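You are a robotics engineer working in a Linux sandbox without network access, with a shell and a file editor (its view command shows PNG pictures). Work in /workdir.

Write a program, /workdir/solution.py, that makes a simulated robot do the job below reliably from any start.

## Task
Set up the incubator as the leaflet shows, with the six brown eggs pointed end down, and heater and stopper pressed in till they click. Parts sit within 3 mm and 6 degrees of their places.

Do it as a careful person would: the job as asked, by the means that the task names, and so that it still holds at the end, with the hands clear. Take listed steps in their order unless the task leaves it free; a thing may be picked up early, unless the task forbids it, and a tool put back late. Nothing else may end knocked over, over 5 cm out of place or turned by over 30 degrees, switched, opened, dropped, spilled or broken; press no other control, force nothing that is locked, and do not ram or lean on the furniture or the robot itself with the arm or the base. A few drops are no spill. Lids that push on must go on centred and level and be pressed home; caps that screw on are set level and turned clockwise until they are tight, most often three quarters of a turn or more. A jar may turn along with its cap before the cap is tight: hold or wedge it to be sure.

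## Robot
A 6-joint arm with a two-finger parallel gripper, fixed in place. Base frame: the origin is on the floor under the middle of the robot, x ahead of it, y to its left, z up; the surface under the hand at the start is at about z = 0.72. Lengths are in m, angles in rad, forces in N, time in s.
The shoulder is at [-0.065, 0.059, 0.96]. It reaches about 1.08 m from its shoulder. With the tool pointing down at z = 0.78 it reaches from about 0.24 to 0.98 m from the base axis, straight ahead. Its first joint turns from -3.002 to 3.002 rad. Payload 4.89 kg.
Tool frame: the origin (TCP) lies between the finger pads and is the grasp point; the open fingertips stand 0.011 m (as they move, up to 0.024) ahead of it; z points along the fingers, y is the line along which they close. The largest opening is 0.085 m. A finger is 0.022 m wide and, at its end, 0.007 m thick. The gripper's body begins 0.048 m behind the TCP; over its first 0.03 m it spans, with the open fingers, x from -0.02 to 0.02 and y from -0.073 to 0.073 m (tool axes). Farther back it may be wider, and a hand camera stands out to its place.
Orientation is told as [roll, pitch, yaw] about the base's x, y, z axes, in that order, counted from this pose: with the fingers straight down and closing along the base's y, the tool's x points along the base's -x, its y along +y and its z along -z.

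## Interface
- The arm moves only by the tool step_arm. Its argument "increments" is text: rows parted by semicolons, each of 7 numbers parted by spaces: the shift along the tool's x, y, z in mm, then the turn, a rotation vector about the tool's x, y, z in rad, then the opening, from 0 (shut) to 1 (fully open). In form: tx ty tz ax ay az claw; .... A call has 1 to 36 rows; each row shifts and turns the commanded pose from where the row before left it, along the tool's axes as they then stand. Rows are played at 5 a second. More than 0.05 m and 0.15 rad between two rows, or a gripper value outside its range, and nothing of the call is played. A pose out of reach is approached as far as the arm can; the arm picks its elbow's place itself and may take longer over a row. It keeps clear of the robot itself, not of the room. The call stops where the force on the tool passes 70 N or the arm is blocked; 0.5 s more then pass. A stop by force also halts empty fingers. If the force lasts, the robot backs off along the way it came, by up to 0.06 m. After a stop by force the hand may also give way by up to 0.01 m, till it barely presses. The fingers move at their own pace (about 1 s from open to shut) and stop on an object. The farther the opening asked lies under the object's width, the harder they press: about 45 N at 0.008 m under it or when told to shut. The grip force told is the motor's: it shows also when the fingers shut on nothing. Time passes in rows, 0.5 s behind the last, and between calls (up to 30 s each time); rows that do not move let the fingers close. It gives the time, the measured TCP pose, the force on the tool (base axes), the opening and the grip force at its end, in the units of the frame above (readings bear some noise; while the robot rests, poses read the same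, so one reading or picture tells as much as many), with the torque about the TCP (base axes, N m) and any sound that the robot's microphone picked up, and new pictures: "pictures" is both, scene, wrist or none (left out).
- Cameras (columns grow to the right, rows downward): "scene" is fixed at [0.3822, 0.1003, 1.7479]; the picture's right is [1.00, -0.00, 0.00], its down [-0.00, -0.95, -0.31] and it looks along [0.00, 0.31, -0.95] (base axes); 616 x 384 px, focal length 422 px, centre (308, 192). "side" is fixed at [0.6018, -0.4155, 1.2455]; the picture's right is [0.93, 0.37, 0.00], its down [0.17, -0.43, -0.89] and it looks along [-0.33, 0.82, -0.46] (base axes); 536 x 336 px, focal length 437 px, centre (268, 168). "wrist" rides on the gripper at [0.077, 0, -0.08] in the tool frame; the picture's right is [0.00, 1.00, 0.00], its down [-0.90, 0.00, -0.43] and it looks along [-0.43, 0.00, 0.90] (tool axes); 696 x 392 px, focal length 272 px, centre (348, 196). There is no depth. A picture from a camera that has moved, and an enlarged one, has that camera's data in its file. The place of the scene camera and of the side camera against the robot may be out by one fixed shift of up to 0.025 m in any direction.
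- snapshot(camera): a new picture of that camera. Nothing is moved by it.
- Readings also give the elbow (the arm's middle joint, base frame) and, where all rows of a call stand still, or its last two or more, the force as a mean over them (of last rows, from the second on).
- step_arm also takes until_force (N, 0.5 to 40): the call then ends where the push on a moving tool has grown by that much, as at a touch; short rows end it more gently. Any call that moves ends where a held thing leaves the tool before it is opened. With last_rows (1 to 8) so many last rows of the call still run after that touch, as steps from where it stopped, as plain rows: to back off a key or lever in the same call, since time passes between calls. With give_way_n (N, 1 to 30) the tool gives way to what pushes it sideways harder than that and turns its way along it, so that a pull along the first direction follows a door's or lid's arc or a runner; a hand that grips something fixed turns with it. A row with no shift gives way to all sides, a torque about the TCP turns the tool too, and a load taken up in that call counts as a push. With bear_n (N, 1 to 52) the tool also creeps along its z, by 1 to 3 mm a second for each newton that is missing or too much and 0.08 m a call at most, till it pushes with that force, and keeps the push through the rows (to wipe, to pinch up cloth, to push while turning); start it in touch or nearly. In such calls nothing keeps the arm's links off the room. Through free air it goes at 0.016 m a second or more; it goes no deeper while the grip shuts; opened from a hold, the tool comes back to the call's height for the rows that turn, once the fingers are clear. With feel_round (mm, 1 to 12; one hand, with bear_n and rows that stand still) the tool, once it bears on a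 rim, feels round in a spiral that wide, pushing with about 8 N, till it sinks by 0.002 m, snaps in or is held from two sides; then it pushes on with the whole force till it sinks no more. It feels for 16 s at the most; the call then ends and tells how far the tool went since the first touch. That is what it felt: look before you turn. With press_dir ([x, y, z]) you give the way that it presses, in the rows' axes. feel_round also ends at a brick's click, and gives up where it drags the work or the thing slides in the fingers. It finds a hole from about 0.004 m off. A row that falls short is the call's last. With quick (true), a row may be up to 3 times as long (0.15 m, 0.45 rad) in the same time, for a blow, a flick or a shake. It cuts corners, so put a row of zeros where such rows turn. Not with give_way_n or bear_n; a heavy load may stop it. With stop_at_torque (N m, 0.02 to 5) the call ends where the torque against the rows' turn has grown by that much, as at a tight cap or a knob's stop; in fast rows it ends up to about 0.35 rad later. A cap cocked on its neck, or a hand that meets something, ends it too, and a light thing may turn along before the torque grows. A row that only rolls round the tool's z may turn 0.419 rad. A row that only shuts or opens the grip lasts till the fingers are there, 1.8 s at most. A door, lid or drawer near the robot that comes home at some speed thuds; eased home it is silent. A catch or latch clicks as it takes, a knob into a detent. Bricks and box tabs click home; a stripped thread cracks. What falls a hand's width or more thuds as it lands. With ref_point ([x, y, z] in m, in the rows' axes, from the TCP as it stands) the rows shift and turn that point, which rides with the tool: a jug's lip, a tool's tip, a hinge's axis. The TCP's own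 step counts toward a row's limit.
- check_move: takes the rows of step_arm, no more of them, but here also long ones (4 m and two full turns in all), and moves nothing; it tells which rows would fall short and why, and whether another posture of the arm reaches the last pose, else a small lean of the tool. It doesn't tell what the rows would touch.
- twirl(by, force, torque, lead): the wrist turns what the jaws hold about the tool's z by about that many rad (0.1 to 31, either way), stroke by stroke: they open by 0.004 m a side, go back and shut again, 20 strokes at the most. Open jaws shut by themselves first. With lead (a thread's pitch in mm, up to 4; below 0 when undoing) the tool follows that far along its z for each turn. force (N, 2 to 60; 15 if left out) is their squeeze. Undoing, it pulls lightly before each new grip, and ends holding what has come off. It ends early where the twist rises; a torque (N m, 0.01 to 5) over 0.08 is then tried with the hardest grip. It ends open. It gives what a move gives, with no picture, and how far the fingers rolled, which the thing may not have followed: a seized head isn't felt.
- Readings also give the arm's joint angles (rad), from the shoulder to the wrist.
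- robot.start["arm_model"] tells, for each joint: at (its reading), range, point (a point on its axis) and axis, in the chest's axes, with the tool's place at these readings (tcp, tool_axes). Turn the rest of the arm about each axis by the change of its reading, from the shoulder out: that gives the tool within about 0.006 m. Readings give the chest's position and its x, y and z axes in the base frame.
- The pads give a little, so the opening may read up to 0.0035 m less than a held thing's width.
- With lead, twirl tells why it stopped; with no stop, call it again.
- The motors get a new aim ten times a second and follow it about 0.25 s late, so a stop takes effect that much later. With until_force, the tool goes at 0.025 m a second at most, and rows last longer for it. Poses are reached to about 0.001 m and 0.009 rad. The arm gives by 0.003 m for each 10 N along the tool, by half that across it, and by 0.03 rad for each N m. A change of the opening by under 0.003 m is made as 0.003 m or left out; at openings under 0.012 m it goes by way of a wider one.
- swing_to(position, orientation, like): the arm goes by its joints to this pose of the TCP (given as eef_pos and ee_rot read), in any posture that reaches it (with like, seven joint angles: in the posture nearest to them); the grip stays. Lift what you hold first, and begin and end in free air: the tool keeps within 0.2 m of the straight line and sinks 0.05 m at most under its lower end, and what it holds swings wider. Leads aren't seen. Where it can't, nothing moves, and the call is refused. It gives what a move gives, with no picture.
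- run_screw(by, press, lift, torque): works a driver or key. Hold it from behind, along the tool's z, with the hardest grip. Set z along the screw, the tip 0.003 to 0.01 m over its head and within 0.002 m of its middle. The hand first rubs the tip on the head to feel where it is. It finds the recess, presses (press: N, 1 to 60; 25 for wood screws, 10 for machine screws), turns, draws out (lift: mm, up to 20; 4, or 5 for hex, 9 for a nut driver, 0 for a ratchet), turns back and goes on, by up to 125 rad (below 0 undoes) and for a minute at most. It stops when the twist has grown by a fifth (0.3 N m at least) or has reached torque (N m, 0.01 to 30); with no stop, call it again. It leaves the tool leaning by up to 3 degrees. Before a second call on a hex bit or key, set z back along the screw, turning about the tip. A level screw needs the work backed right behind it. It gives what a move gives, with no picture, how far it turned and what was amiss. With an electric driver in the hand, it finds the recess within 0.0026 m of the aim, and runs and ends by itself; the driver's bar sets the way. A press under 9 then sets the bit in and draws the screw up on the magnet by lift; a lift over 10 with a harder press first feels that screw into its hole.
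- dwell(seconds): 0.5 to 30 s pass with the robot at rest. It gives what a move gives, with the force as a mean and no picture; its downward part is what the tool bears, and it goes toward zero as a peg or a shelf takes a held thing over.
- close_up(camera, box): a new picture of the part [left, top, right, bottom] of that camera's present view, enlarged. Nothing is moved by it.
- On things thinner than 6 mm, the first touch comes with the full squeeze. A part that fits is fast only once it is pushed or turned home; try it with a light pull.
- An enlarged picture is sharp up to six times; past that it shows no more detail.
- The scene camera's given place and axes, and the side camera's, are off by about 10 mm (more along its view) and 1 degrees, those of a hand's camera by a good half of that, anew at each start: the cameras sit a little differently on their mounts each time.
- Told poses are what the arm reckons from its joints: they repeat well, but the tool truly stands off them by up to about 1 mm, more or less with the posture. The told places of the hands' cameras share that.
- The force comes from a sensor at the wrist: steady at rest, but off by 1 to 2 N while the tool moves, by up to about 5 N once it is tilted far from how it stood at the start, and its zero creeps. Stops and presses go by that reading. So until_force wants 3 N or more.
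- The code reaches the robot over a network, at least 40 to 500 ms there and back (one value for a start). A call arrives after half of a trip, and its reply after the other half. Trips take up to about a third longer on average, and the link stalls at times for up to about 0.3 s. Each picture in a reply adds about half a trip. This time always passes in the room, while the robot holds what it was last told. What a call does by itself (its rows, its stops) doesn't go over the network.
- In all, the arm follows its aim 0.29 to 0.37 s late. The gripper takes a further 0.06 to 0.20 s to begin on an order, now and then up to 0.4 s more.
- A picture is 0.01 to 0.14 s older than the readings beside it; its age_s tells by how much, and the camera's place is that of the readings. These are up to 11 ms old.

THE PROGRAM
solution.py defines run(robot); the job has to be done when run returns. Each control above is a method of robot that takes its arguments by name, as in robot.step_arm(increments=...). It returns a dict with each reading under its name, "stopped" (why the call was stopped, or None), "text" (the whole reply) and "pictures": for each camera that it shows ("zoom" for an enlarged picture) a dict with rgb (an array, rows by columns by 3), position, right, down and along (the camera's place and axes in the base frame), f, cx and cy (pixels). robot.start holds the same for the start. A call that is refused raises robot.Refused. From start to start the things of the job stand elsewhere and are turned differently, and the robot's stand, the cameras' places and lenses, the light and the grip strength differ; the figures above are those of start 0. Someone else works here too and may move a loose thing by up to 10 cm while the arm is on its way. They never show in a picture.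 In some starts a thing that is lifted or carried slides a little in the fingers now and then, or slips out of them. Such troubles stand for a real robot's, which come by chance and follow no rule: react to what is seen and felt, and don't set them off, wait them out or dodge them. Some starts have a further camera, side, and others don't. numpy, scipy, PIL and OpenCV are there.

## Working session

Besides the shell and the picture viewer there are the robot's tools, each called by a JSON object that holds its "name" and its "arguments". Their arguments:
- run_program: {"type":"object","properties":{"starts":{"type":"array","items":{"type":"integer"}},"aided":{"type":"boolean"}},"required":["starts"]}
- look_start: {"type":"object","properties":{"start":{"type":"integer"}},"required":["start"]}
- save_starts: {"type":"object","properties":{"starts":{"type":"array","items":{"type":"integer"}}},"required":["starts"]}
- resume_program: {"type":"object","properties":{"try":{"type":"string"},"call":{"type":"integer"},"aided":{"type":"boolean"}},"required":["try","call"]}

Start 0 reads:
time: 0.0
eef_pos: [0.1919, 0.5922, 0.9673]
ee_rot: [0.002, 0.0, 0.0]
force: [0.0, 0.0, 0.0]
wrist_torque: [0.0, 0.0, 0.0]
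gripper_width: 0.0853
finger_force: 0.0
joint angles: [1.127, 0.314, 0.0, 1.663, 1.977, 1.569, 1.129]
elbow: [0.1101, 0.1219, 1.364]
chest position: [-0.0, 0.0001, 0.96]
chest axes: [[1.0, 0.0002, 0.0], [-0.0002, 1.0, 0.0], [0.0, 0.0, 1.0]]
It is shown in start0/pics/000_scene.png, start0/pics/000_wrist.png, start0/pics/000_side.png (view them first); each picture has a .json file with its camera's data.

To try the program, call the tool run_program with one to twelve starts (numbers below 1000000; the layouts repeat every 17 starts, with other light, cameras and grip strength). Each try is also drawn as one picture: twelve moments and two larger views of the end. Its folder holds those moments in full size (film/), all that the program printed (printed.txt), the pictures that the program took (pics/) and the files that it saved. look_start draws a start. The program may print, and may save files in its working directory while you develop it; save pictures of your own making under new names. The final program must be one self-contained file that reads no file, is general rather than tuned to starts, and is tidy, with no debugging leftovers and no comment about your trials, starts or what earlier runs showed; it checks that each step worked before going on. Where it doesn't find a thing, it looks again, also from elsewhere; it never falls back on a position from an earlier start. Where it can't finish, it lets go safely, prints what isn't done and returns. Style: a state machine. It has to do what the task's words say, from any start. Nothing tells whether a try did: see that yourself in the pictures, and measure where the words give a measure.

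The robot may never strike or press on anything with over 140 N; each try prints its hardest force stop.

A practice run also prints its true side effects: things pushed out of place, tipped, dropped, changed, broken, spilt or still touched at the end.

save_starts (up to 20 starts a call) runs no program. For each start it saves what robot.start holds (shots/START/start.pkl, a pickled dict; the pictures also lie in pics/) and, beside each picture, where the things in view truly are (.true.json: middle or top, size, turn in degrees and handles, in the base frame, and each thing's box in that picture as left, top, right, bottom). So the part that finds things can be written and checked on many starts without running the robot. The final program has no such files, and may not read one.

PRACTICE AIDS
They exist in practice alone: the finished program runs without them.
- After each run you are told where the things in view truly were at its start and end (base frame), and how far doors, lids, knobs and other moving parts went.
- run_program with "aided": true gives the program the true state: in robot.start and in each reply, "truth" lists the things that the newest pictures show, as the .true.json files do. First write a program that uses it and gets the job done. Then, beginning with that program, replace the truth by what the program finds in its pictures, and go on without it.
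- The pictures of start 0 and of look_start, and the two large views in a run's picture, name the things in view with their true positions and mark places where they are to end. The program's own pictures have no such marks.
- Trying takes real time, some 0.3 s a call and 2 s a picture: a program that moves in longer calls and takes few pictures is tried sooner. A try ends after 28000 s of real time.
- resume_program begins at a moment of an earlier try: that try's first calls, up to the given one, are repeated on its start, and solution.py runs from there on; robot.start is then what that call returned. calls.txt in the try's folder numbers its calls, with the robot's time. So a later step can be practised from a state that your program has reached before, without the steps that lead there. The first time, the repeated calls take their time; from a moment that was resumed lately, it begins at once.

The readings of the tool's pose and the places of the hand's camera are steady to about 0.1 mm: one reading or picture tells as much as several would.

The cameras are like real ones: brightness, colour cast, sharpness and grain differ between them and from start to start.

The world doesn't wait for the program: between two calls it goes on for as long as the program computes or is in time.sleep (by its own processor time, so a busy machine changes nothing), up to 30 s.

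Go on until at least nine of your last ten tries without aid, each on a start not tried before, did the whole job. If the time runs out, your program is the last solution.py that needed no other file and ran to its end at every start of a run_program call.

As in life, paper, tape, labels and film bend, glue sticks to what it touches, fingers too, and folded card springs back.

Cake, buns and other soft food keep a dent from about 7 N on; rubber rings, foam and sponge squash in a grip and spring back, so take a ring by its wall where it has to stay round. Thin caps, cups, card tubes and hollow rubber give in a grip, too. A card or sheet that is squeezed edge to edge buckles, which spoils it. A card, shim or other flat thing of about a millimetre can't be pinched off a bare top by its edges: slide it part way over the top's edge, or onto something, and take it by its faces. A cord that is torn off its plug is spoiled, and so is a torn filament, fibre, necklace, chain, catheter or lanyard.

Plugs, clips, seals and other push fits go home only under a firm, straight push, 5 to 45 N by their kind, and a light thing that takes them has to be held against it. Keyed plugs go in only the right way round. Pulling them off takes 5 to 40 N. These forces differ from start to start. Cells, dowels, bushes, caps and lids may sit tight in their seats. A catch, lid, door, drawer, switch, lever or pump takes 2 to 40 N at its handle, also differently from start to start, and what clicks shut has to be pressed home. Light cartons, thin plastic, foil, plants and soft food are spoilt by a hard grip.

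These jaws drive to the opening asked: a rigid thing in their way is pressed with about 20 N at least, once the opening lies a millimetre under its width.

```bash
cd /workdir; ls -laR . | head -50; cat start0/pics/*.json | head -150; nproc; free -g; python3 -V
```

```text
.:
total 16
drwxr-xr-x  4 agent agent 4096 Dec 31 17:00 .
drwxr-xr-x 22 root  root  4096 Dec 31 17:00 ..
drwxr-xr-x  2 agent agent 4096 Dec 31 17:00 pics
drwxr-xr-x  3 agent agent 4096 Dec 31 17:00 start0

./pics:
total 8
drwxr-xr-x 2 agent agent 4096 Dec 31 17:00 .
drwxr-xr-x 4 agent agent 4096 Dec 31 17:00 ..

./start0:
total 12
drwxr-xr-x 3 agent agent 4096 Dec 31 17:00 .
drwxr-xr-x 4 agent agent 4096 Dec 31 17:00 ..
drwxr-xr-x 2 agent agent 4096 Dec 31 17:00 pics

./start0/pics:
total 1124
drwxr-xr-x 2 agent agent   4096 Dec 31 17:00 .
drwxr-xr-x 3 agent agent   4096 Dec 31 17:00 ..
-rw-r--r-- 1 agent agent    194 Jan  1  1970 000_scene.json
-rw-r--r-- 1 agent agent 395880 Jan  1  1970 000_scene.png
-rw-r--r-- 1 agent agent    198 Jan  1  1970 000_side.json
-rw-r--r-- 1 agent agent 343174 Jan  1  1970 000_side.png
-rw-r--r-- 1 agent agent    195 Jan  1  1970 000_wrist.json
-rw-r--r-- 1 agent agent 387639 Jan  1  1970 000_wrist.png
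{"position": [0.3822, 0.1003, 1.7479], "right": [1.0, -0.0032, 0.0], "down": [-0.0031, -0.9508, -0.3098], "along": [0.001, 0.3098, -0.9508], "f": 421.6, "cx": 308.0, "cy": 192.0, "age_s": 0.051}{"position": [0.6018, -0.4155, 1.2455], "right": [0.9273, 0.3742, 0.0], "down": [0.1734, -0.4297, -0.8862], "along": [-0.3316, 0.8218, -0.4633], "f": 436.6, "cx": 268.0, "cy": 168.0, "age_s": 0.041}{"position": [0.1138, 0.5915, 1.0475], "right": [-0.0004, 1.0, 0.0005], "down": [0.9029, 0.0001, 0.4298], "along": [0.4298, 0.0006, -0.9029], "f": 272.4, "cx": 348.0, "cy": 196.0, "age_s": 0.027}2
               total        used        free      shared  buff/cache   available
Mem:               3           0           3           0           0           3
Swap:              0           0           0
Python 3.13.15
```

View /workdir/start0/pics/000_scene.png

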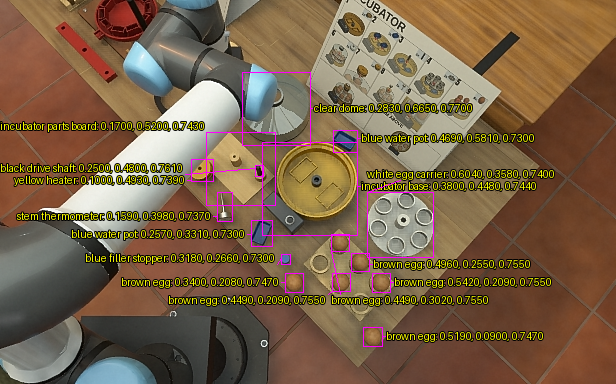

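View /workdir/start0/pics/000_wrist.png

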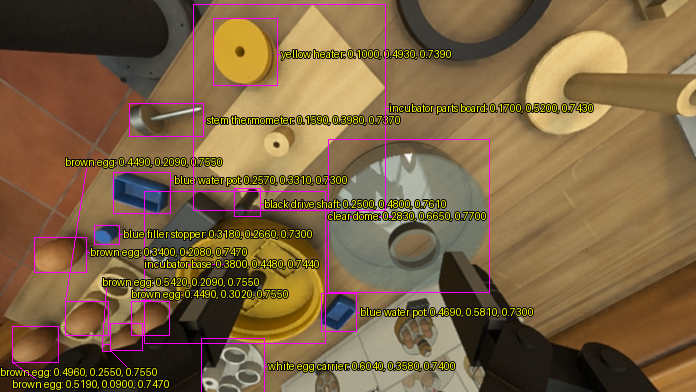

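View /workdir/start0/pics/000_side.png

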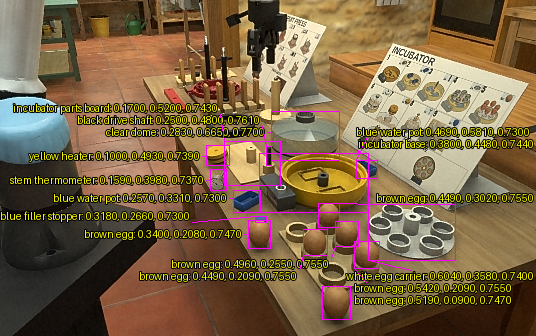

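{"name": "save_starts", "arguments": {"starts": [0,1,2,3,4,5,6,7,8,9,10,11,12,13,14,15,16]}}

```text
shots/0: start.pkl, pics/000_scene.true.json, pics/000_wrist.true.json, pics/000_side.true.json
shots/1: start.pkl, pics/000_scene.true.json, pics/000_wrist.true.json, pics/000_side.true.json
shots/2: start.pkl, pics/000_scene.true.json, pics/000_wrist.true.json, pics/000_side.true.json
shots/3: start.pkl, pics/000_scene.true.json, pics/000_wrist.true.json, pics/000_side.true.json
shots/4: start.pkl, pics/000_scene.true.json, pics/000_wrist.true.json, pics/000_side.true.json
shots/5: start.pkl, pics/000_scene.true.json, pics/000_wrist.true.json, pics/000_side.true.json
shots/6: start.pkl, pics/000_scene.true.json, pics/000_wrist.true.json, pics/000_side.true.json
shots/7: start.pkl, pics/000_scene.true.json, pics/000_wrist.true.json, pics/000_side.true.json
shots/8: start.pkl, pics/000_scene.true.json, pics/000_wrist.true.json, pics/000_side.true.json
shots/9: start.pkl, pics/000_scene.true.json, pics/000_wrist.true.json, pics/000_side.true.json
shots/10: start.pkl, pics/000_scene.true.json, pics/000_wrist.true.json, pics/000_side.true.json
shots/11: start.pkl, pics/000_scene.true.json, pics/000_wrist.true.json, pics/000_side.true.json
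shots/12: start.pkl, pics/000_scene.true.json, pics/000_wrist.true.json, pics/000_side.true.json
shots/13: start.pkl, pics/000_scene.true.json, pics/000_wrist.true.json, pics/000_side.true.json
shots/14: start.pkl, pics/000_scene.true.json, pics/000_wrist.true.json, pics/000_side.true.json
shots/15: start.pkl, pics/000_scene.true.json, pics/000_wrist.true.json, pics/000_side.true.json
shots/16: start.pkl, pics/000_scene.true.json, pics/000_wrist.true.json, pics/000_side.true.json
```

```bash
cd /workdir; ls -R shots | head -40; cat shots/0/pics/*scene.true.json
```

```text
shots:
0
1
10
11
12
13
14
15
16
2
3
4
5
6
7
8
9

shots/0:
pics
start.pkl

shots/0/pics:
000_scene.json
000_scene.png
000_scene.true.json
000_side.json
000_side.png
000_side.true.json
000_wrist.json
000_wrist.png
000_wrist.true.json

shots/1:
pics
start.pkl

shots/1/pics:
000_scene.json
{"time_s": 0.0, "things": [{"name": "incubator base", "centre": [0.38, 0.448, 0.744], "size": [0.2, 0.24, 0.048], "yaw": -45.0, "tilt": 0, "foot_top_z": [0.72, 0.768], "box": [262, 142, 357, 235]}, {"name": "blue water pot", "centre": [0.257, 0.331, 0.73], "size": [0.034, 0.056, 0.021], "yaw": 159.0, "tilt": 0, "foot_top_z": [0.72, 0.741], "box": [251, 220, 272, 246]}, {"name": "blue water pot", "centre": [0.469, 0.581, 0.73], "size": [0.034, 0.056, 0.021], "yaw": -123.0, "tilt": 0, "foot_top_z": [0.72, 0.741], "box": [333, 130, 357, 152]}, {"name": "stem thermometer", "centre": [0.159, 0.398, 0.737], "size": [0.034, 0.034, 0.072], "yaw": 11.0, "tilt": 90, "foot_top_z": [0.72, 0.754], "box": [217, 192, 232, 221]}, {"name": "brown egg", "centre": [0.34, 0.208, 0.747], "size": [0.042, 0.041, 0.054], "yaw": 118.0, "tilt": 0, "foot_top_z": [0.72, 0.775], "box": [285, 273, 303, 292]}, {"name": "brown egg", "centre": [0.449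, 0.302, 0.755], "size": [0.042, 0.041, 0.054], "yaw": -45.0, "tilt": 0, "foot_top_z": [0.728, 0.782], "box": [331, 234, 349, 251]}, {"name": "clear dome", "centre": [0.283, 0.665, 0.77], "size": [0.186, 0.186, 0.1], "yaw": -45.0, "tilt": 0, "foot_top_z": [0.72, 0.82], "box": [242, 72, 310, 145]}, {"name": "brown egg", "centre": [0.496, 0.255, 0.755], "size": [0.042, 0.041, 0.054], "yaw": -45.0, "tilt": 0, "foot_top_z": [0.728, 0.782], "box": [351, 253, 369, 271]}, {"name": "brown egg", "centre": [0.519, 0.09, 0.747], "size": [0.042, 0.041, 0.054], "yaw": 28.0, "tilt": 0, "foot_top_z": [0.72, 0.775], "box": [363, 327, 382, 346]}, {"name": "white egg carrier", "centre": [0.604, 0.358, 0.74], "size": [0.166, 0.166, 0.04], "yaw": -46.0, "tilt": 0, "foot_top_z": [0.72, 0.76], "box": [367, 192, 433, 257]}, {"name": "brown egg", "centre": [0.542, 0.209, 0.755], "size": [0.042, 0.041, 0.054], "yaw": -45.0, "tilt": 0, "foot_top_z": [0.728, 0.782], "box": [372, 273, 390, 292]}, {"name": "black drive shaft", "centre": [0.25, 0.48, 0.761], "size": [0.012, 0.014, 0.07], "yaw": -45.0, "tilt": 0, "foot_top_z": [0.726, 0.796], "box": [255, 165, 263, 176]}, {"name": "brown egg", "centre": [0.449, 0.209, 0.755], "size": [0.042, 0.041, 0.054], "yaw": -45.0, "tilt": 0, "foot_top_z": [0.728, 0.782], "box": [332, 273, 350, 291]}, {"name": "yellow heater", "centre": [0.1, 0.493, 0.739], "size": [0.056, 0.056, 0.032], "yaw": -11.0, "tilt": 12, "foot_top_z": [0.716, 0.763], "box": [191, 159, 213, 181]}, {"name": "blue filler stopper", "centre": [0.318, 0.266, 0.73], "size": [0.022, 0.022, 0.021], "yaw": -126.0, "tilt": 0, "foot_top_z": [0.72, 0.741], "box": [281, 254, 290, 264]}, {"name": "incubator parts board", "centre": [0.17, 0.52, 0.743], "size": [0.22, 0.11, 0.046], "yaw": -45.0, "tilt":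 0, "foot_top_z": [0.72, 0.766], "box": [206, 132, 275, 205]}]}
```

```bash
cd /workdir; cat > lay.py <<'E'
import json,glob,pickle
for s in range(17):
    seen={}
    for f in glob.glob(f'shots/{s}/pics/*.true.json'):
        for t in json.load(open(f))['things']:
            seen[(t['name'],tuple(t['centre']))]=t
    print('start',s)
    for k in sorted(seen):
        t=seen[k]; print('   ',t['name'],t['centre'],t['size'],t['yaw'],t['tilt'],t['foot_top_z'], {a:b for a,b in t.items() if a not in('name','centre','size','yaw','tilt','foot_top_z','box')} or '')
E
python3 lay.py | head -110; python3 -c "
import pickle
d=pickle.load(open('shots/0/start.pkl','rb'))
for k,v in d.items():
    if k!='pictures': print(k,v)
"
```

```text
start 0
    black drive shaft [0.25, 0.48, 0.761] [0.012, 0.014, 0.07] -45.0 0 [0.726, 0.796] 
    blue filler stopper [0.318, 0.266, 0.73] [0.022, 0.022, 0.021] -126.0 0 [0.72, 0.741] 
    blue water pot [0.257, 0.331, 0.73] [0.034, 0.056, 0.021] 159.0 0 [0.72, 0.741] 
    blue water pot [0.469, 0.581, 0.73] [0.034, 0.056, 0.021] -123.0 0 [0.72, 0.741] 
    brown egg [0.34, 0.208, 0.747] [0.042, 0.041, 0.054] 118.0 0 [0.72, 0.775] 
    brown egg [0.449, 0.209, 0.755] [0.042, 0.041, 0.054] -45.0 0 [0.728, 0.782] 
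    brown egg [0.449, 0.302, 0.755] [0.042, 0.041, 0.054] -45.0 0 [0.728, 0.782] 
    brown egg [0.496, 0.255, 0.755] [0.042, 0.041, 0.054] -45.0 0 [0.728, 0.782] 
    brown egg [0.519, 0.09, 0.747] [0.042, 0.041, 0.054] 28.0 0 [0.72, 0.775] 
    brown egg [0.542, 0.209, 0.755] [0.042, 0.041, 0.054] -45.0 0 [0.728, 0.782] 
    clear dome [0.283, 0.665, 0.77] [0.186, 0.186, 0.1] -45.0 0 [0.72, 0.82] 
    incubator base [0.38, 0.448, 0.744] [0.2, 0.24, 0.048] -45.0 0 [0.72, 0.768] 
    incubator parts board [0.17, 0.52, 0.743] [0.22, 0.11, 0.046] -45.0 0 [0.72, 0.766] 
    stem thermometer [0.159, 0.398, 0.737] [0.034, 0.034, 0.072] 11.0 90 [0.72, 0.754] 
    white egg carrier [0.604, 0.358, 0.74] [0.166, 0.166, 0.04] -46.0 0 [0.72, 0.76] 
    yellow heater [0.1, 0.493, 0.739] [0.056, 0.056, 0.032] -11.0 12 [0.716, 0.763] 
start 1
    black drive shaft [0.426, 0.445, 0.761] [0.012, 0.014, 0.07] -45.0 0 [0.726, 0.796] 
    blue filler stopper [0.338, 0.362, 0.73] [0.022, 0.022, 0.021] 60.0 0 [0.72, 0.741] 
    blue water pot [0.43, 0.293, 0.73] [0.034, 0.056, 0.021] -177.0 0 [0.72, 0.741] 
    blue water pot [0.496, 0.234, 0.73] [0.034, 0.056, 0.021] -46.0 0 [0.72, 0.741] 
    brown egg [0.512, 0.172, 0.747] [0.042, 0.041, 0.054] -41.0 0 [0.72, 0.775] 
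    brown egg [0.572, 0.12, 0.74] [0.042, 0.041, 0.054] -42.0 81 [0.716, 0.765] 
    brown egg [0.626, 0.267, 0.755] [0.042, 0.041, 0.054] -45.0 0 [0.728, 0.782] 
    brown egg [0.652, 0.049, 0.747] [0.042, 0.041, 0.054] -51.0 0 [0.72, 0.775] 
    brown egg [0.672, 0.22, 0.755] [0.042, 0.041, 0.054] -45.0 0 [0.728, 0.782] 
    brown egg [0.747, 0.14, 0.747] [0.042, 0.041, 0.054] 1.0 2 [0.719, 0.775] 
    clear dome [0.464, 0.654, 0.77] [0.186, 0.186, 0.1] 50.0 0 [0.72, 0.82] 
    incubator base [0.556, 0.412, 0.744] [0.2, 0.24, 0.048] -45.0 0 [0.72, 0.768] 
    stem thermometer [0.305, 0.543, 0.743] [0.034, 0.034, 0.072] -114.0 90 [0.726, 0.76] 
    white egg carrier [0.802, 0.324, 0.74] [0.166, 0.166, 0.04] -51.0 0 [0.72, 0.76] 
    wooden egg stand [0.649, 0.197, 0.732] [0.19, 0.125, 0.024] -45.0 0 [0.72, 0.744] 
    yellow heater [0.234, 0.48, 0.736] [0.056, 0.056, 0.032] 115.0 0 [0.72, 0.752] 
start 2
    black drive shaft [0.32, 0.409, 0.761] [0.012, 0.014, 0.07] -45.0 0 [0.726, 0.796] 
    blue filler stopper [0.051, 0.502, 0.73] [0.022, 0.022, 0.021] -43.0 0 [0.72, 0.741] 
    blue water pot [0.3, 0.291, 0.73] [0.034, 0.056, 0.021] 45.0 0 [0.72, 0.741] 
    blue water pot [0.357, 0.243, 0.73] [0.034, 0.056, 0.021] 55.0 0 [0.72, 0.741] 
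    brown egg [0.451, 0.106, 0.747] [0.042, 0.041, 0.054] 148.0 0 [0.72, 0.775] 
    brown egg [0.473, 0.185, 0.755] [0.042, 0.041, 0.054] -45.0 0 [0.728, 0.782] 
    brown egg [0.52, 0.231, 0.755] [0.042, 0.041, 0.054] -45.0 0 [0.728, 0.782] 
    brown egg [0.566, 0.185, 0.755] [0.042, 0.041, 0.054] -45.0 0 [0.728, 0.782] 
    brown egg [0.584, 0.043, 0.747] [0.042, 0.041, 0.054] 109.0 0 [0.72, 0.775] 
    brown egg [0.613, 0.138, 0.755] [0.042, 0.041, 0.054] -45.0 0 [0.728, 0.782] 
    clear dome [0.347, 0.579, 0.77] [0.186, 0.186, 0.1] -45.0 0 [0.72, 0.82] 
    incubator base [0.45, 0.377, 0.744] [0.2, 0.24, 0.048] -45.0 0 [0.72, 0.768] 
    iron hoop [0.098, 0.645, 0.73] [0.153, 0.153, 0.02] -45.0 0 [0.72, 0.74] 
    stem thermometer [0.168, 0.421, 0.737] [0.034, 0.034, 0.072] -47.0 90 [0.72, 0.754] 
    white egg carrier [0.698, 0.252, 0.74] [0.166, 0.166, 0.04] -42.0 0 [0.72, 0.76] 
    yellow heater [0.162, 0.541, 0.74] [0.056, 0.056, 0.032] -146.0 14 [0.717, 0.763] 
start 3
    black drive shaft [0.32, 0.48, 0.761] [0.012, 0.014, 0.07] -45.0 0 [0.726, 0.796] 
    blue filler stopper [0.235, 0.455, 0.736] [0.022, 0.022, 0.021] -159.0 0 [0.726, 0.747] 
    blue water pot [0.247, 0.371, 0.73] [0.034, 0.056, 0.021] -124.0 0 [0.72, 0.741] 
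    blue water pot [0.375, 0.25, 0.73] [0.034, 0.056, 0.021] -47.0 0 [0.72, 0.741] 
    brown egg [0.482, 0.255, 0.755] [0.042, 0.041, 0.054] -45.0 0 [0.728, 0.782] 
    brown egg [0.528, 0.302, 0.755] [0.042, 0.041, 0.054] -45.0 0 [0.728, 0.782] 
    brown egg [0.529, 0.209, 0.755] [0.042, 0.041, 0.054] -45.0 0 [0.728, 0.782] 
    brown egg [0.551, 0.092, 0.747] [0.042, 0.041, 0.054] 45.0 0 [0.72, 0.775] 
    brown egg [0.575, 0.256, 0.755] [0.042, 0.041, 0.054] -45.0 0 [0.728, 0.782] 
    brown egg [0.622, 0.209, 0.755] [0.042, 0.041, 0.054] -45.0 0 [0.728, 0.782] 
    clear dome [0.348, 0.666, 0.77] [0.186, 0.186, 0.1] -47.0 0 [0.72, 0.82] 
    incubator base [0.438, 0.432, 0.744] [0.2, 0.24, 0.048] -45.0 0 [0.72, 0.768] 
    incubator parts board [0.24, 0.52, 0.743] [0.22, 0.11, 0.046] -45.0 0 [0.72, 0.766] 
    stem thermometer [0.206, 0.553, 0.743] [0.034, 0.034, 0.072] -130.0 90 [0.726, 0.76] 
    white egg carrier [0.68, 0.358, 0.74] [0.166, 0.166, 0.04] -33.0 0 [0.72, 0.76] 
    yellow heater [0.095, 0.505, 0.736] [0.056, 0.056, 0.032] 63.0 0 [0.72, 0.752] 
start 4
    black drive shaft [0.391, 0.48, 0.761] [0.012, 0.014, 0.07] -45.0 0 [0.726, 0.796] 
    blue filler stopper [0.193, 0.511, 0.73] [0.022, 0.022, 0.021] 24.0 0 [0.72, 0.741] 
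    blue water pot [0.348, 0.35, 0.73] [0.034, 0.056, 0.021] 47.0 0 [0.72, 0.741] 
    blue water pot [0.432, 0.302, 0.73] [0.034, 0.056, 0.021] -50.0 0 [0.72, 0.741] 
    brown egg [0.501, 0.182, 0.747] [0.042, 0.041, 0.054] -70.0 0 [0.72, 0.775] 
    brown egg [0.573, 0.128, 0.747] [0.042, 0.041, 0.054] -158.0 0 [0.72, 0.775] 
    brown egg [0.59, 0.302, 0.755] [0.042, 0.041, 0.054] -45.0 0 [0.728, 0.782] 
    brown egg [0.636, 0.091, 0.747] [0.042, 0.041, 0.054] 49.0 0 [0.72, 0.775] 
    brown egg [0.637, 0.255, 0.755] [0.042, 0.041, 0.054] -45.0 0 [0.728, 0.782] 
    brown egg [0.789, 0.226, 0.747] [0.042, 0.041, 0.054] -159.0 0 [0.72, 0.775] 
    clear dome [0.412, 0.655, 0.77] [0.186, 0.186, 0.1] -45.0 0 [0.72, 0.82] 
    incubator base [0.521, 0.448, 0.744] [0.2, 0.24, 0.048] -45.0 0 [0.72, 0.768] 
    stem thermometer [0.289, 0.503, 0.743] [0.034, 0.034, 0.072] -143.0 90 [0.726, 0.76] 
    white egg carrier [0.739, 0.357, 0.74] [0.166, 0.166, 0.04] -45.0 0 [0.72, 0.76] 
    wooden egg stand [0.614, 0.232, 0.732] [0.19, 0.125, 0.024] -45.0 0 [0.72, 0.744] 
    yellow heater [0.255, 0.588, 0.742] [0.056, 0.056, 0.032] 90.0 0 [0.726, 0.758] 
start 5
    black drive shaft [0.426, 0.515, 0.761] [0.012, 0.014, 0.07] -45.0 0 [0.726, 0.796] 
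    blue filler stopper [0.208, 0.576, 0.73] [0.022, 0.022, 0.021] 98.0 0 [0.72, 0.741] 
    blue water pot [0.418, 0.378, 0.73] [0.034, 0.056, 0.021] 43.0 0 [0.72, 0.741] 
    blue water pot [0.482, 0.289, 0.73] [0.034, 0.056, 0.021] 123.0 0 [0.72, 0.741] 
    brown egg [0.533, 0.247, 0.747] [0.042, 0.041, 0.054] -31.0 0 [0.72, 0.775] 
    brown egg [0.626, 0.244, 0.755] [0.042, 0.041, 0.054] -45.0 0 [0.728, 0.782] 
    brown egg [0.626, 0.337, 0.755] [0.042, 0.041, 0.054] -45.0 0 [0.728, 0.782] 
    brown egg [0.672, 0.291, 0.755] [0.042, 0.041, 0.054] -45.0 0 [0.728, 0.782] 
    brown egg [0.69, 0.126, 0.747] [0.042, 0.041, 0.054] 11.0 0 [0.72, 0.775] 
    brown egg [0.783, 0.235, 0.747] [0.042, 0.041, 0.054] -125.0 0 [0.72, 0.775] 
    clear dome [0.459, 0.724, 0.77] [0.186, 0.186, 0.1] -38.0 0 [0.72, 0.82] 
    incubator base [0.556, 0.483, 0.744] [0.2, 0.24, 0.048] -45.0 0 [0.72, 0.768] 
    oak stave [0.088, 0.815, 0.778] [0.012, 0.031, 0.1] 45.0 0 [0.728, 0.828] 
    stem thermometer [0.352, 0.604, 0.743] [0.034, 0.034, 0.072] -37.0 90 [0.726, 0.76] 
    white egg carrier [0.82, 0.391, 0.74] [0.166, 0.166, 0.04] -43.0 0 [0.72, 0.76] 
    yellow heater [0.292, 0.511, 0.739] [0.056, 0.056, 0.032] 119.0 11 [0.717, 0.762] 
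start 6
    black drive shaft [0.497, 0.515, 0.761] [0.012, 0.014, 0.07] -45.0 0 [0.726, 0.796] 
    blue filler stopper [0.257, 0.619, 0.73] [0.022, 0.022, 0.021] -121.0 0 [0.72, 0.741] 
    blue water pot [0.489, 0.405, 0.73] [0.034, 0.056, 0.021] -135.0 0 [0.72, 0.741] 
    blue water pot [0.533, 0.332, 0.73] [0.034, 0.056, 0.021] -61.0 0 [0.72, 0.741] 
    brown egg [0.584, 0.273, 0.747] [0.042, 0.041, 0.054] -110.0 0 [0.72, 0.775] 
    brown egg [0.697, 0.244, 0.755] [0.042, 0.041, 0.054] -45.0 0 [0.728, 0.782] 
    brown egg [0.697, 0.337, 0.755] [0.042, 0.041, 0.054] -45.0 0 [0.728, 0.782] 
stopped None
text time: 0.0
eef_pos: [0.1919, 0.5922, 0.9673]
ee_rot: [0.002, 0.0, 0.0]
force: [0.0, 0.0, 0.0]
wrist_torque: [0.0, 0.0, 0.0]
gripper_width: 0.0853
finger_force: 0.0
joint angles: [1.127, 0.314, 0.0, 1.663, 1.977, 1.569, 1.129]
elbow: [0.1101, 0.1219, 1.364]
chest position: [-0.0, 0.0001, 0.96]
chest axes: [[1.0, 0.0002, 0.0], [-0.0002, 1.0, 0.0], [0.0, 0.0, 1.0]]
time 0.0
eef_pos [0.1919, 0.5922, 0.9673]
ee_rot [0.002, 0.0, 0.0]
force [0.0, 0.0, 0.0]
wrist_torque [0.0, 0.0, 0.0]
gripper_width 0.0853
finger_force 0.0
joint angles [1.127, 0.314, 0.0, 1.663, 1.977, 1.569, 1.129]
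elbow [0.1101, 0.1219, 1.364]
chest position [-0.0, 0.0001, 0.96]
chest axes [[1.0, 0.0002, 0.0], [-0.0002, 1.0, 0.0], [0.0, 0.0, 1.0]]
arm_model {'at': [1.12836, 0.31416, 0.0, 1.66295, 1.97833, 1.56957, 1.12853], 'range': [[-2.96706, 2.96706], [-1.65806, 1.95477], [0.0, 0.0], [0.03491, 2.86234], [-1.15192, 4.76475], [-2.96706, 2.96706], [-3.05433, 3.05433]], 'point': [[0.06, 0.0, 0.0], [-0.0647, 0.0591, 0.0], [-0.0647, 0.0591, 0.0], [0.1099, 0.1217, 0.4042], [0.2641, 0.4471, 0.2493], [0.1493, 0.5014, 0.2493], [0.1921, 0.592, 0.1494]], 'axis': [[0.0, 0.0, 1.0], [-0.9037, 0.4282, 0.0], [0.0, 0.0, 0.0], [-0.9037, 0.4282, 0.0], [0.9037, -0.4282, 0.0], [-0.4282, -0.9037, -0.0011], [-0.0006, 0.0015, -1.0]], 'slides': [False, False, False, False, False, False, False], 'tcp': [0.192, 0.5922, 0.0073], 'tool_axes': [[-1.0, 0.0003, 0.0006], [0.0003, 1.0, 0.0015], [-0.0006, 0.0015, -1.0]]}
```

```bash
cd /workdir; python3 -c "
from PIL import Image
for cam in ['scene','side']:
  ims=[Image.open(f'shots/{s}/pics/000_{cam}.png') for s in range(17)]
  print([i.size for i in ims])
  for part in range(2):
    W=Image.new('RGB',(616*3,384*3))
    for i,im in enumerate(ims[part*9:part*9+9]): W.paste(im,(616*(i%3),384*(i//3)))
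    W.save(f'm_{cam}{part}.png')
"; python3 -c "import cv2,scipy,numpy;print(cv2.__version__,scipy.__version__,numpy.__version__)"; pip list 2>/dev/null; which gcc g++
```

```text
[(616, 384), (616, 384), (616, 384), (616, 384), (616, 384), (616, 384), (616, 384), (616, 384), (616, 384), (616, 384), (616, 384), (616, 384), (616, 384), (616, 384), (616, 384), (616, 384), (616, 384)]
[(536, 336), (536, 336), (536, 336), (536, 336), (536, 336), (536, 336), (536, 336), (536, 336), (536, 336), (536, 336), (536, 336), (536, 336), (536, 336), (536, 336), (536, 336), (536, 336), (536, 336)]
4.12.0 1.16.1 2.3.5which: no gcc in (/usr/local/sbin:/usr/local/bin:/usr/sbin:/usr/bin:/sbin:/bin)
which: no g++ in (/usr/local/sbin:/usr/local/bin:/usr/sbin:/usr/bin:/sbin:/bin)
```

View /workdir/m_scene0.png

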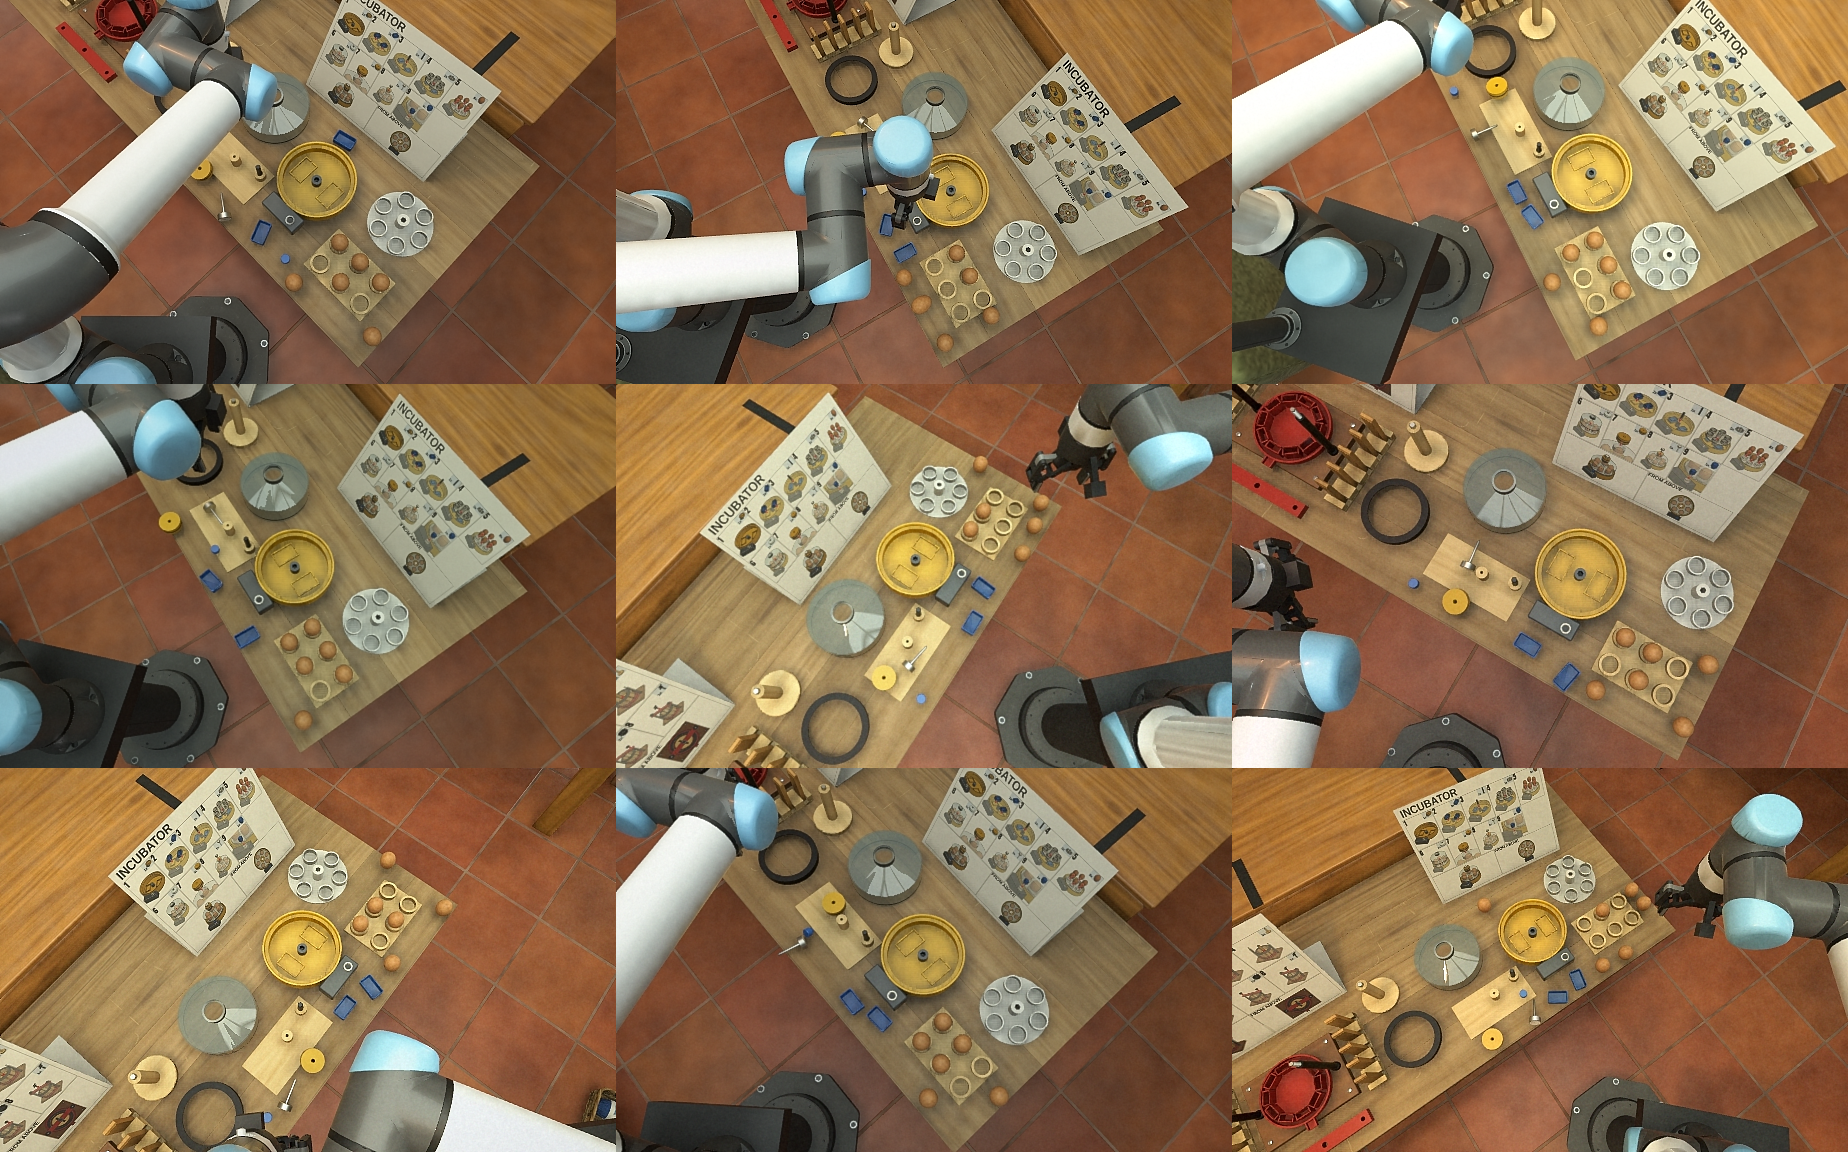

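View /workdir/m_scene1.png

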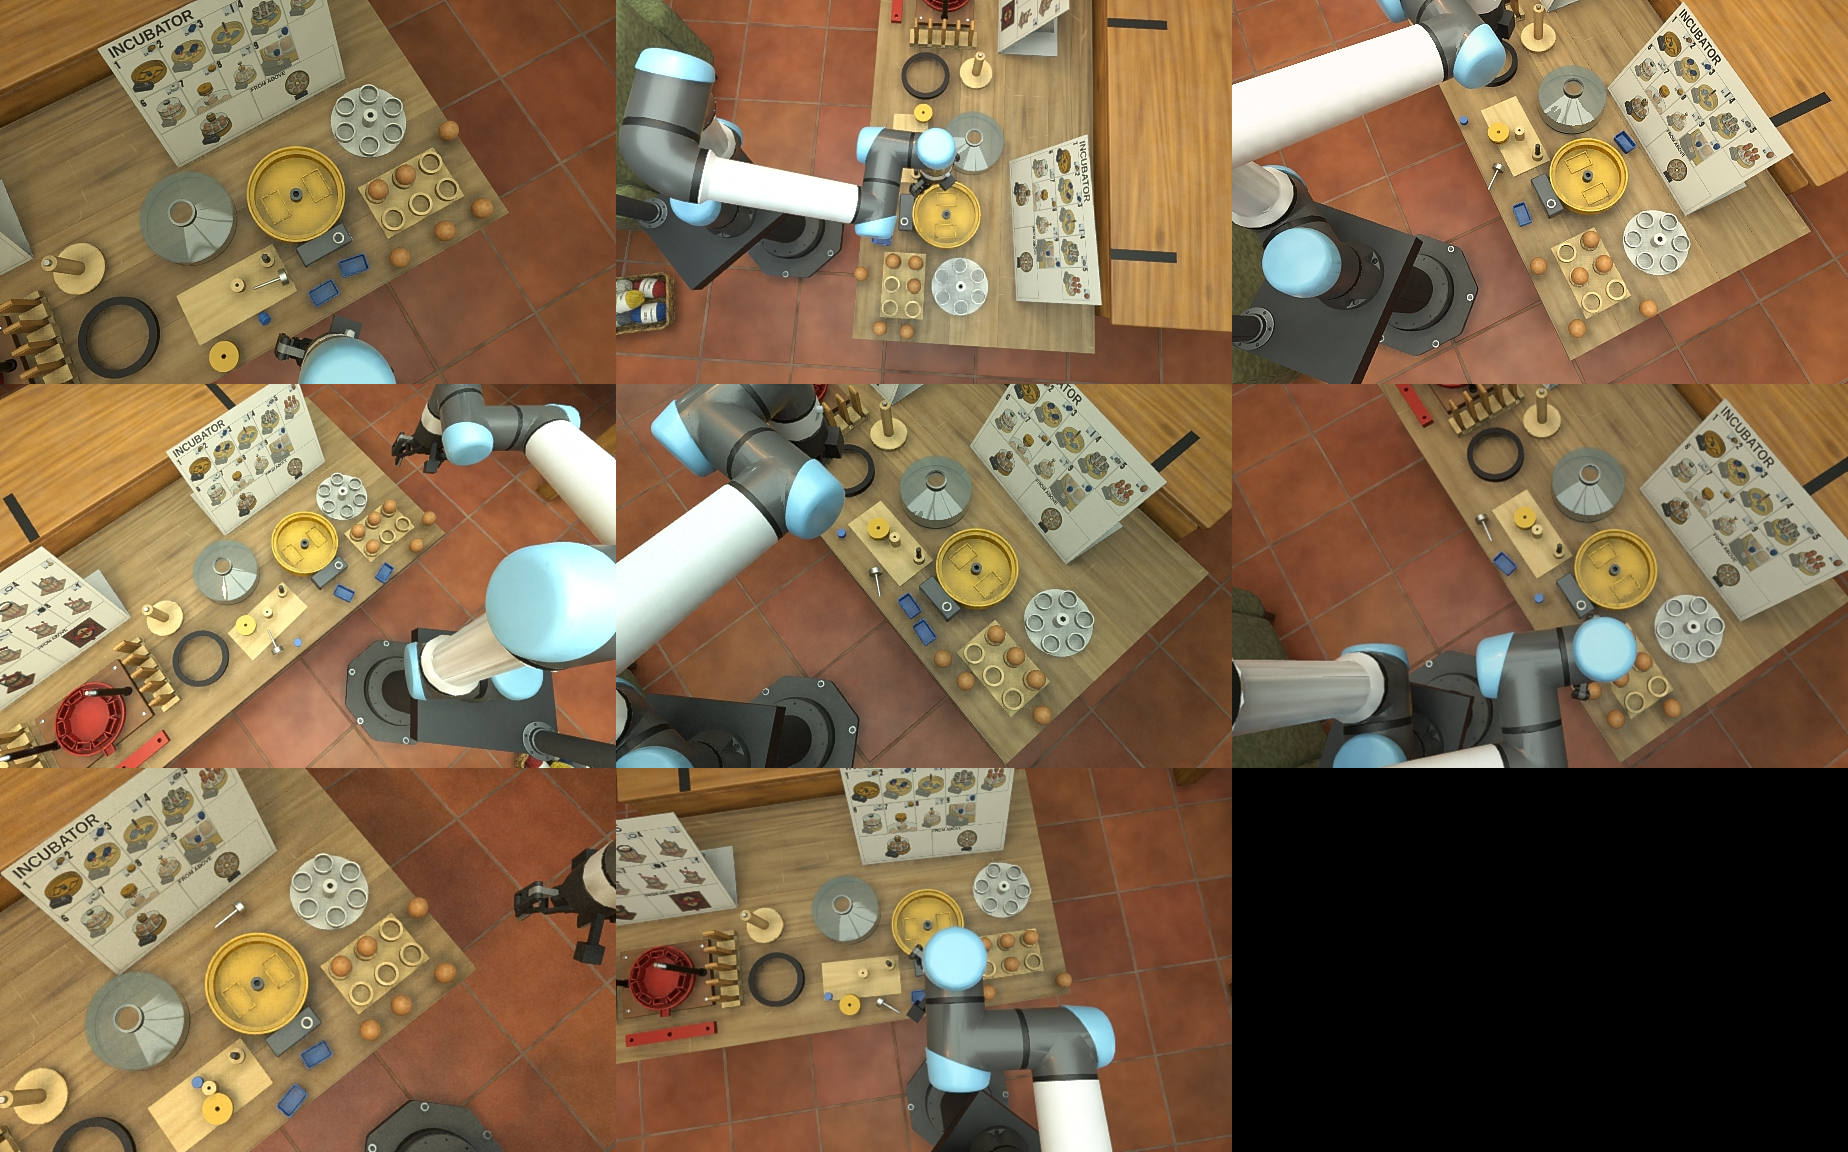

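```bash
cd /workdir; python3 lay.py | tail -n +104 | grep -v -e "-45.0 0 \[0.728" | sed -e 's/\[0.0[0-9]*, 0.0[0-9]*, 0.[01][0-9]*\]//' | grep -v -e "egg .* 0 \[0.72, 0.775" | cut -c1-110
cat > solution.py <<'E'
from PIL import Image
def run(robot):
    p=robot.start['pictures']
    print({k:v['rgb'].shape for k,v in p.items()})
    for i,b in enumerate([[355,35,535,170],[375,55,455,115],[440,60,525,125],[360,100,450,160],[200,130,400,260],[260,160,470,330]]):
        r=robot.close_up(camera='side',box=b)
        z=r['pictures']['zoom']; print(z['rgb'].shape,{k:v for k,v in z.items() if k!='rgb'})
E
```

```text
    black drive shaft [0.497, 0.515, 0.761]  -45.0 0 [0.726, 0.796] 
    blue filler stopper [0.257, 0.619, 0.73]  -121.0 0 [0.72, 0.741] 
    blue water pot [0.489, 0.405, 0.73]  -135.0 0 [0.72, 0.741] 
    blue water pot [0.533, 0.332, 0.73]  -61.0 0 [0.72, 0.741] 
    clear dome [0.501, 0.713, 0.77] [0.186, 0.186, 0.1] -44.0 0 [0.72, 0.82] 
    incubator base [0.634, 0.481, 0.744] [0.2, 0.24, 0.048] -45.0 0 [0.72, 0.768] 
    iron hoop [0.274, 0.751, 0.73] [0.153, 0.153, 0.02] -45.0 0 [0.72, 0.74] 
    stem thermometer [0.301, 0.563, 0.737]  -119.0 90 [0.72, 0.754] 
    white egg carrier [0.865, 0.427, 0.74] [0.166, 0.166, 0.04] -46.0 0 [0.72, 0.76] 
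    yellow heater [0.371, 0.503, 0.739]  92.0 11 [0.716, 0.763] 
start 7
    black drive shaft [0.29, 0.53, 0.761]  -46.0 0 [0.726, 0.796] 
    blue filler stopper [0.142, 0.546, 0.731]  -109.0 59 [0.714, 0.747] 
    blue water pot [0.268, 0.376, 0.73]  42.0 0 [0.72, 0.741] 
    blue water pot [0.337, 0.339, 0.73]  48.0 0 [0.72, 0.741] 
    clear dome [0.321, 0.722, 0.77] [0.186, 0.186, 0.1] -53.0 0 [0.72, 0.82] 
    incubator base [0.415, 0.483, 0.744] [0.2, 0.24, 0.048] -45.0 0 [0.72, 0.768] 
    iron hoop [0.062, 0.751, 0.73] [0.153, 0.153, 0.02] -45.0 0 [0.72, 0.74] 
    stem thermometer [0.108, 0.499, 0.737]  123.0 90 [0.72, 0.754] 
    white egg carrier [0.655, 0.382, 0.74] [0.166, 0.166, 0.04] -25.0 0 [0.72, 0.76] 
    yellow heater [0.2, 0.617, 0.742]  -160.0 0 [0.726, 0.758] 
start 8
    black drive shaft [0.426, 0.516, 0.761]  -45.0 0 [0.726, 0.796] 
    blue filler stopper [0.38, 0.477, 0.736]  -45.0 0 [0.726, 0.747] 
    blue water pot [0.39, 0.379, 0.73]  11.0 0 [0.72, 0.741] 
    blue water pot [0.452, 0.33, 0.73]  -59.0 0 [0.72, 0.741] 
    clear dome [0.444, 0.708, 0.77] [0.186, 0.186, 0.1] -41.0 0 [0.72, 0.82] 
    incubator base [0.553, 0.472, 0.744] [0.2, 0.24, 0.048] -45.0 0 [0.72, 0.768] 
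    stem thermometer [0.34, 0.437, 0.731]  -77.0 76 [0.705, 0.756] 
    white egg carrier [0.776, 0.405, 0.74] [0.166, 0.166, 0.04] -47.0 0 [0.72, 0.76] 
    wooden egg stand [0.649, 0.267, 0.732] [0.19, 0.125, 0.024] -45.0 0 [0.72, 0.744] 
    yellow heater [0.241, 0.534, 0.736]  60.0 0 [0.72, 0.752] 
start 9
    black drive shaft [0.462, 0.48, 0.761]  -45.0 0 [0.726, 0.796] 
    blue filler stopper [0.352, 0.453, 0.731]  132.0 60 [0.712, 0.749] 
    blue water pot [0.431, 0.353, 0.73]  46.0 0 [0.72, 0.741] 
    blue water pot [0.5, 0.31, 0.73]  34.0 0 [0.72, 0.741] 
    clear dome [0.497, 0.655, 0.77] [0.186, 0.186, 0.1] -46.0 0 [0.72, 0.82] 
    incubator base [0.592, 0.448, 0.744] [0.2, 0.24, 0.048] -45.0 0 [0.72, 0.768] 
    incubator parts board [0.382, 0.521, 0.743] [0.22, 0.11, 0.046] -45.0 0 [0.72, 0.766] 
    stem thermometer [0.421, 0.462, 0.743]  37.0 90 [0.726, 0.76] 
    white egg carrier [0.815, 0.358, 0.74] [0.166, 0.166, 0.04] -45.0 0 [0.72, 0.76] 
    yellow heater [0.264, 0.504, 0.736]  -44.0 0 [0.72, 0.752] 
start 10
    black drive shaft [0.32, 0.48, 0.761]  -45.0 0 [0.726, 0.796] 
    blue filler stopper [0.274, 0.441, 0.736]  -45.0 0 [0.726, 0.747] 
    blue water pot [0.303, 0.336, 0.73]  39.0 0 [0.72, 0.741] 
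    blue water pot [0.398, 0.274, 0.73]  -53.0 0 [0.72, 0.741] 
    clear dome [0.364, 0.669, 0.77] [0.186, 0.186, 0.1] -40.0 0 [0.72, 0.82] 
    incubator base [0.459, 0.45, 0.744] [0.2, 0.24, 0.048] -45.0 0 [0.72, 0.768] 
    incubator parts board [0.24, 0.52, 0.743] [0.22, 0.11, 0.046] -45.0 0 [0.72, 0.766] 
    stem thermometer [0.151, 0.482, 0.737]  18.0 90 [0.72, 0.754] 
    white egg carrier [0.656, 0.354, 0.74] [0.166, 0.166, 0.04] -41.0 0 [0.72, 0.76] 
    yellow heater [0.192, 0.622, 0.742]  71.0 0 [0.726, 0.758] 
start 11
    black drive shaft [0.356, 0.445, 0.761]  -45.0 0 [0.726, 0.796] 
    blue filler stopper [0.131, 0.476, 0.73]  7.0 0 [0.72, 0.741] 
    blue water pot [0.371, 0.278, 0.73]  40.0 0 [0.72, 0.741] 
    blue water pot [0.567, 0.56, 0.73]  54.0 0 [0.72, 0.741] 
    clear dome [0.393, 0.624, 0.77] [0.186, 0.186, 0.1] -50.0 0 [0.72, 0.82] 
    incubator base [0.486, 0.412, 0.744] [0.2, 0.24, 0.048] -45.0 0 [0.72, 0.768] 
    incubator parts board [0.276, 0.485, 0.743] [0.22, 0.11, 0.046] -45.0 0 [0.72, 0.766] 
    stem thermometer [0.269, 0.346, 0.737]  176.0 90 [0.72, 0.754] 
    white egg carrier [0.715, 0.322, 0.74] [0.166, 0.166, 0.04] -46.0 0 [0.72, 0.76] 
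    yellow heater [0.238, 0.465, 0.742]  41.0 0 [0.726, 0.758] 
start 12
    black drive shaft [0.238, 0.512, 0.761]  -39.0 0 [0.726, 0.796] 
    blue filler stopper [0.097, 0.45, 0.73]  25.0 0 [0.72, 0.741] 
    blue water pot [0.255, 0.33, 0.73]  -22.0 0 [0.72, 0.741] 
    blue water pot [0.331, 0.212, 0.73]  -119.0 0 [0.72, 0.741] 
    clear dome [0.277, 0.68, 0.77] [0.186, 0.186, 0.1] -44.0 0 [0.72, 0.82] 
    incubator base [0.38, 0.448, 0.744] [0.2, 0.24, 0.048] -45.0 0 [0.72, 0.768] 
    stem thermometer [0.094, 0.52, 0.737]  -58.0 90 [0.72, 0.754] 
    white egg carrier [0.581, 0.359, 0.74] [0.166, 0.166, 0.04] -41.0 0 [0.72, 0.76] 
    wooden egg stand [0.472, 0.232, 0.732] [0.19, 0.125, 0.024] -45.0 0 [0.72, 0.744] 
    yellow heater [0.128, 0.6, 0.742]  141.0 0 [0.726, 0.758] 
start 13
    black drive shaft [0.426, 0.515, 0.761]  -45.0 0 [0.726, 0.796] 
    blue filler stopper [0.221, 0.564, 0.73]  -1.0 0 [0.72, 0.741] 
    blue water pot [0.416, 0.391, 0.73]  41.0 0 [0.72, 0.741] 
    blue water pot [0.459, 0.33, 0.73]  40.0 0 [0.72, 0.741] 
    clear dome [0.452, 0.695, 0.77] [0.186, 0.186, 0.1] -50.0 0 [0.72, 0.82] 
    incubator base [0.556, 0.483, 0.744] [0.2, 0.24, 0.048] -45.0 0 [0.72, 0.768] 
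    incubator parts board [0.346, 0.556, 0.743] [0.22, 0.11, 0.046] -45.0 0 [0.72, 0.766] 
    stem thermometer [0.331, 0.44, 0.737]  -163.0 90 [0.72, 0.754] 
    white egg carrier [0.779, 0.388, 0.74] [0.166, 0.166, 0.04] -50.0 0 [0.72, 0.76] 
    yellow heater [0.317, 0.578, 0.742]  23.0 0 [0.726, 0.758] 
start 14
    black drive shaft [0.285, 0.516, 0.761]  -45.0 0 [0.726, 0.796] 
    blue filler stopper [0.26, 0.39, 0.73]  -95.0 0 [0.72, 0.741] 
    blue water pot [0.157, 0.459, 0.73]  58.0 0 [0.72, 0.741] 
    blue water pot [0.341, 0.301, 0.73]  -75.0 0 [0.72, 0.741] 
    clear dome [0.321, 0.703, 0.77] [0.186, 0.186, 0.1] -48.0 0 [0.72, 0.82] 
    incubator base [0.415, 0.483, 0.744] [0.2, 0.24, 0.048] -45.0 0 [0.72, 0.768] 
    stem thermometer [0.089, 0.538, 0.737]  -144.0 90 [0.72, 0.754] 
    white egg carrier [0.634, 0.396, 0.74] [0.166, 0.166, 0.04] -43.0 0 [0.72, 0.76] 
    wooden egg stand [0.508, 0.267, 0.732] [0.19, 0.125, 0.024] -45.0 0 [0.72, 0.744] 
    yellow heater [0.182, 0.583, 0.742]  3.0 0 [0.726, 0.758] 
start 15
    black drive shaft [0.285, 0.586, 0.761]  -45.0 0 [0.726, 0.796] 
    blue filler stopper [0.227, 0.653, 0.736]  20.0 0 [0.726, 0.747] 
    blue water pot [0.217, 0.47, 0.73]  -122.0 0 [0.72, 0.741] 
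    blue water pot [0.308, 0.434, 0.73]  37.0 0 [0.72, 0.741] 
    clear dome [0.325, 0.783, 0.77] [0.186, 0.186, 0.1] -45.0 0 [0.72, 0.82] 
    incubator base [0.415, 0.554, 0.744] [0.2, 0.24, 0.048] -45.0 0 [0.72, 0.768] 
    stem thermometer [0.562, 0.649, 0.737]  48.0 90 [0.72, 0.754] 
    white egg carrier [0.648, 0.45, 0.74] [0.166, 0.166, 0.04] -40.0 0 [0.72, 0.76] 
    wooden egg stand [0.508, 0.338, 0.732] [0.19, 0.125, 0.024] -45.0 0 [0.72, 0.744] 
    yellow heater [0.185, 0.605, 0.742]  -121.0 0 [0.726, 0.758] 
start 16
    black drive shaft [0.284, 0.517, 0.761]  -48.0 0 [0.726, 0.796] 
    blue filler stopper [0.112, 0.602, 0.736]  11.0 0 [0.726, 0.747] 
    blue water pot [0.266, 0.394, 0.73]  43.0 0 [0.72, 0.741] 
    blue water pot [0.322, 0.34, 0.73]  42.0 0 [0.72, 0.741] 
    clear dome [0.335, 0.706, 0.77] [0.186, 0.186, 0.1] -50.0 0 [0.72, 0.82] 
    incubator base [0.423, 0.484, 0.744] [0.2, 0.24, 0.048] -45.0 0 [0.72, 0.768] 
    incubator parts board [0.207, 0.562, 0.743] [0.22, 0.11, 0.046] -48.0 0 [0.72, 0.766] 
    stem thermometer [0.19, 0.448, 0.737]  -174.0 90 [0.72, 0.754] 
    white egg carrier [0.656, 0.389, 0.74] [0.166, 0.166, 0.04] -61.0 0 [0.72, 0.76] 
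    yellow heater [0.133, 0.539, 0.739]  122.0 11 [0.717, 0.761] 
```

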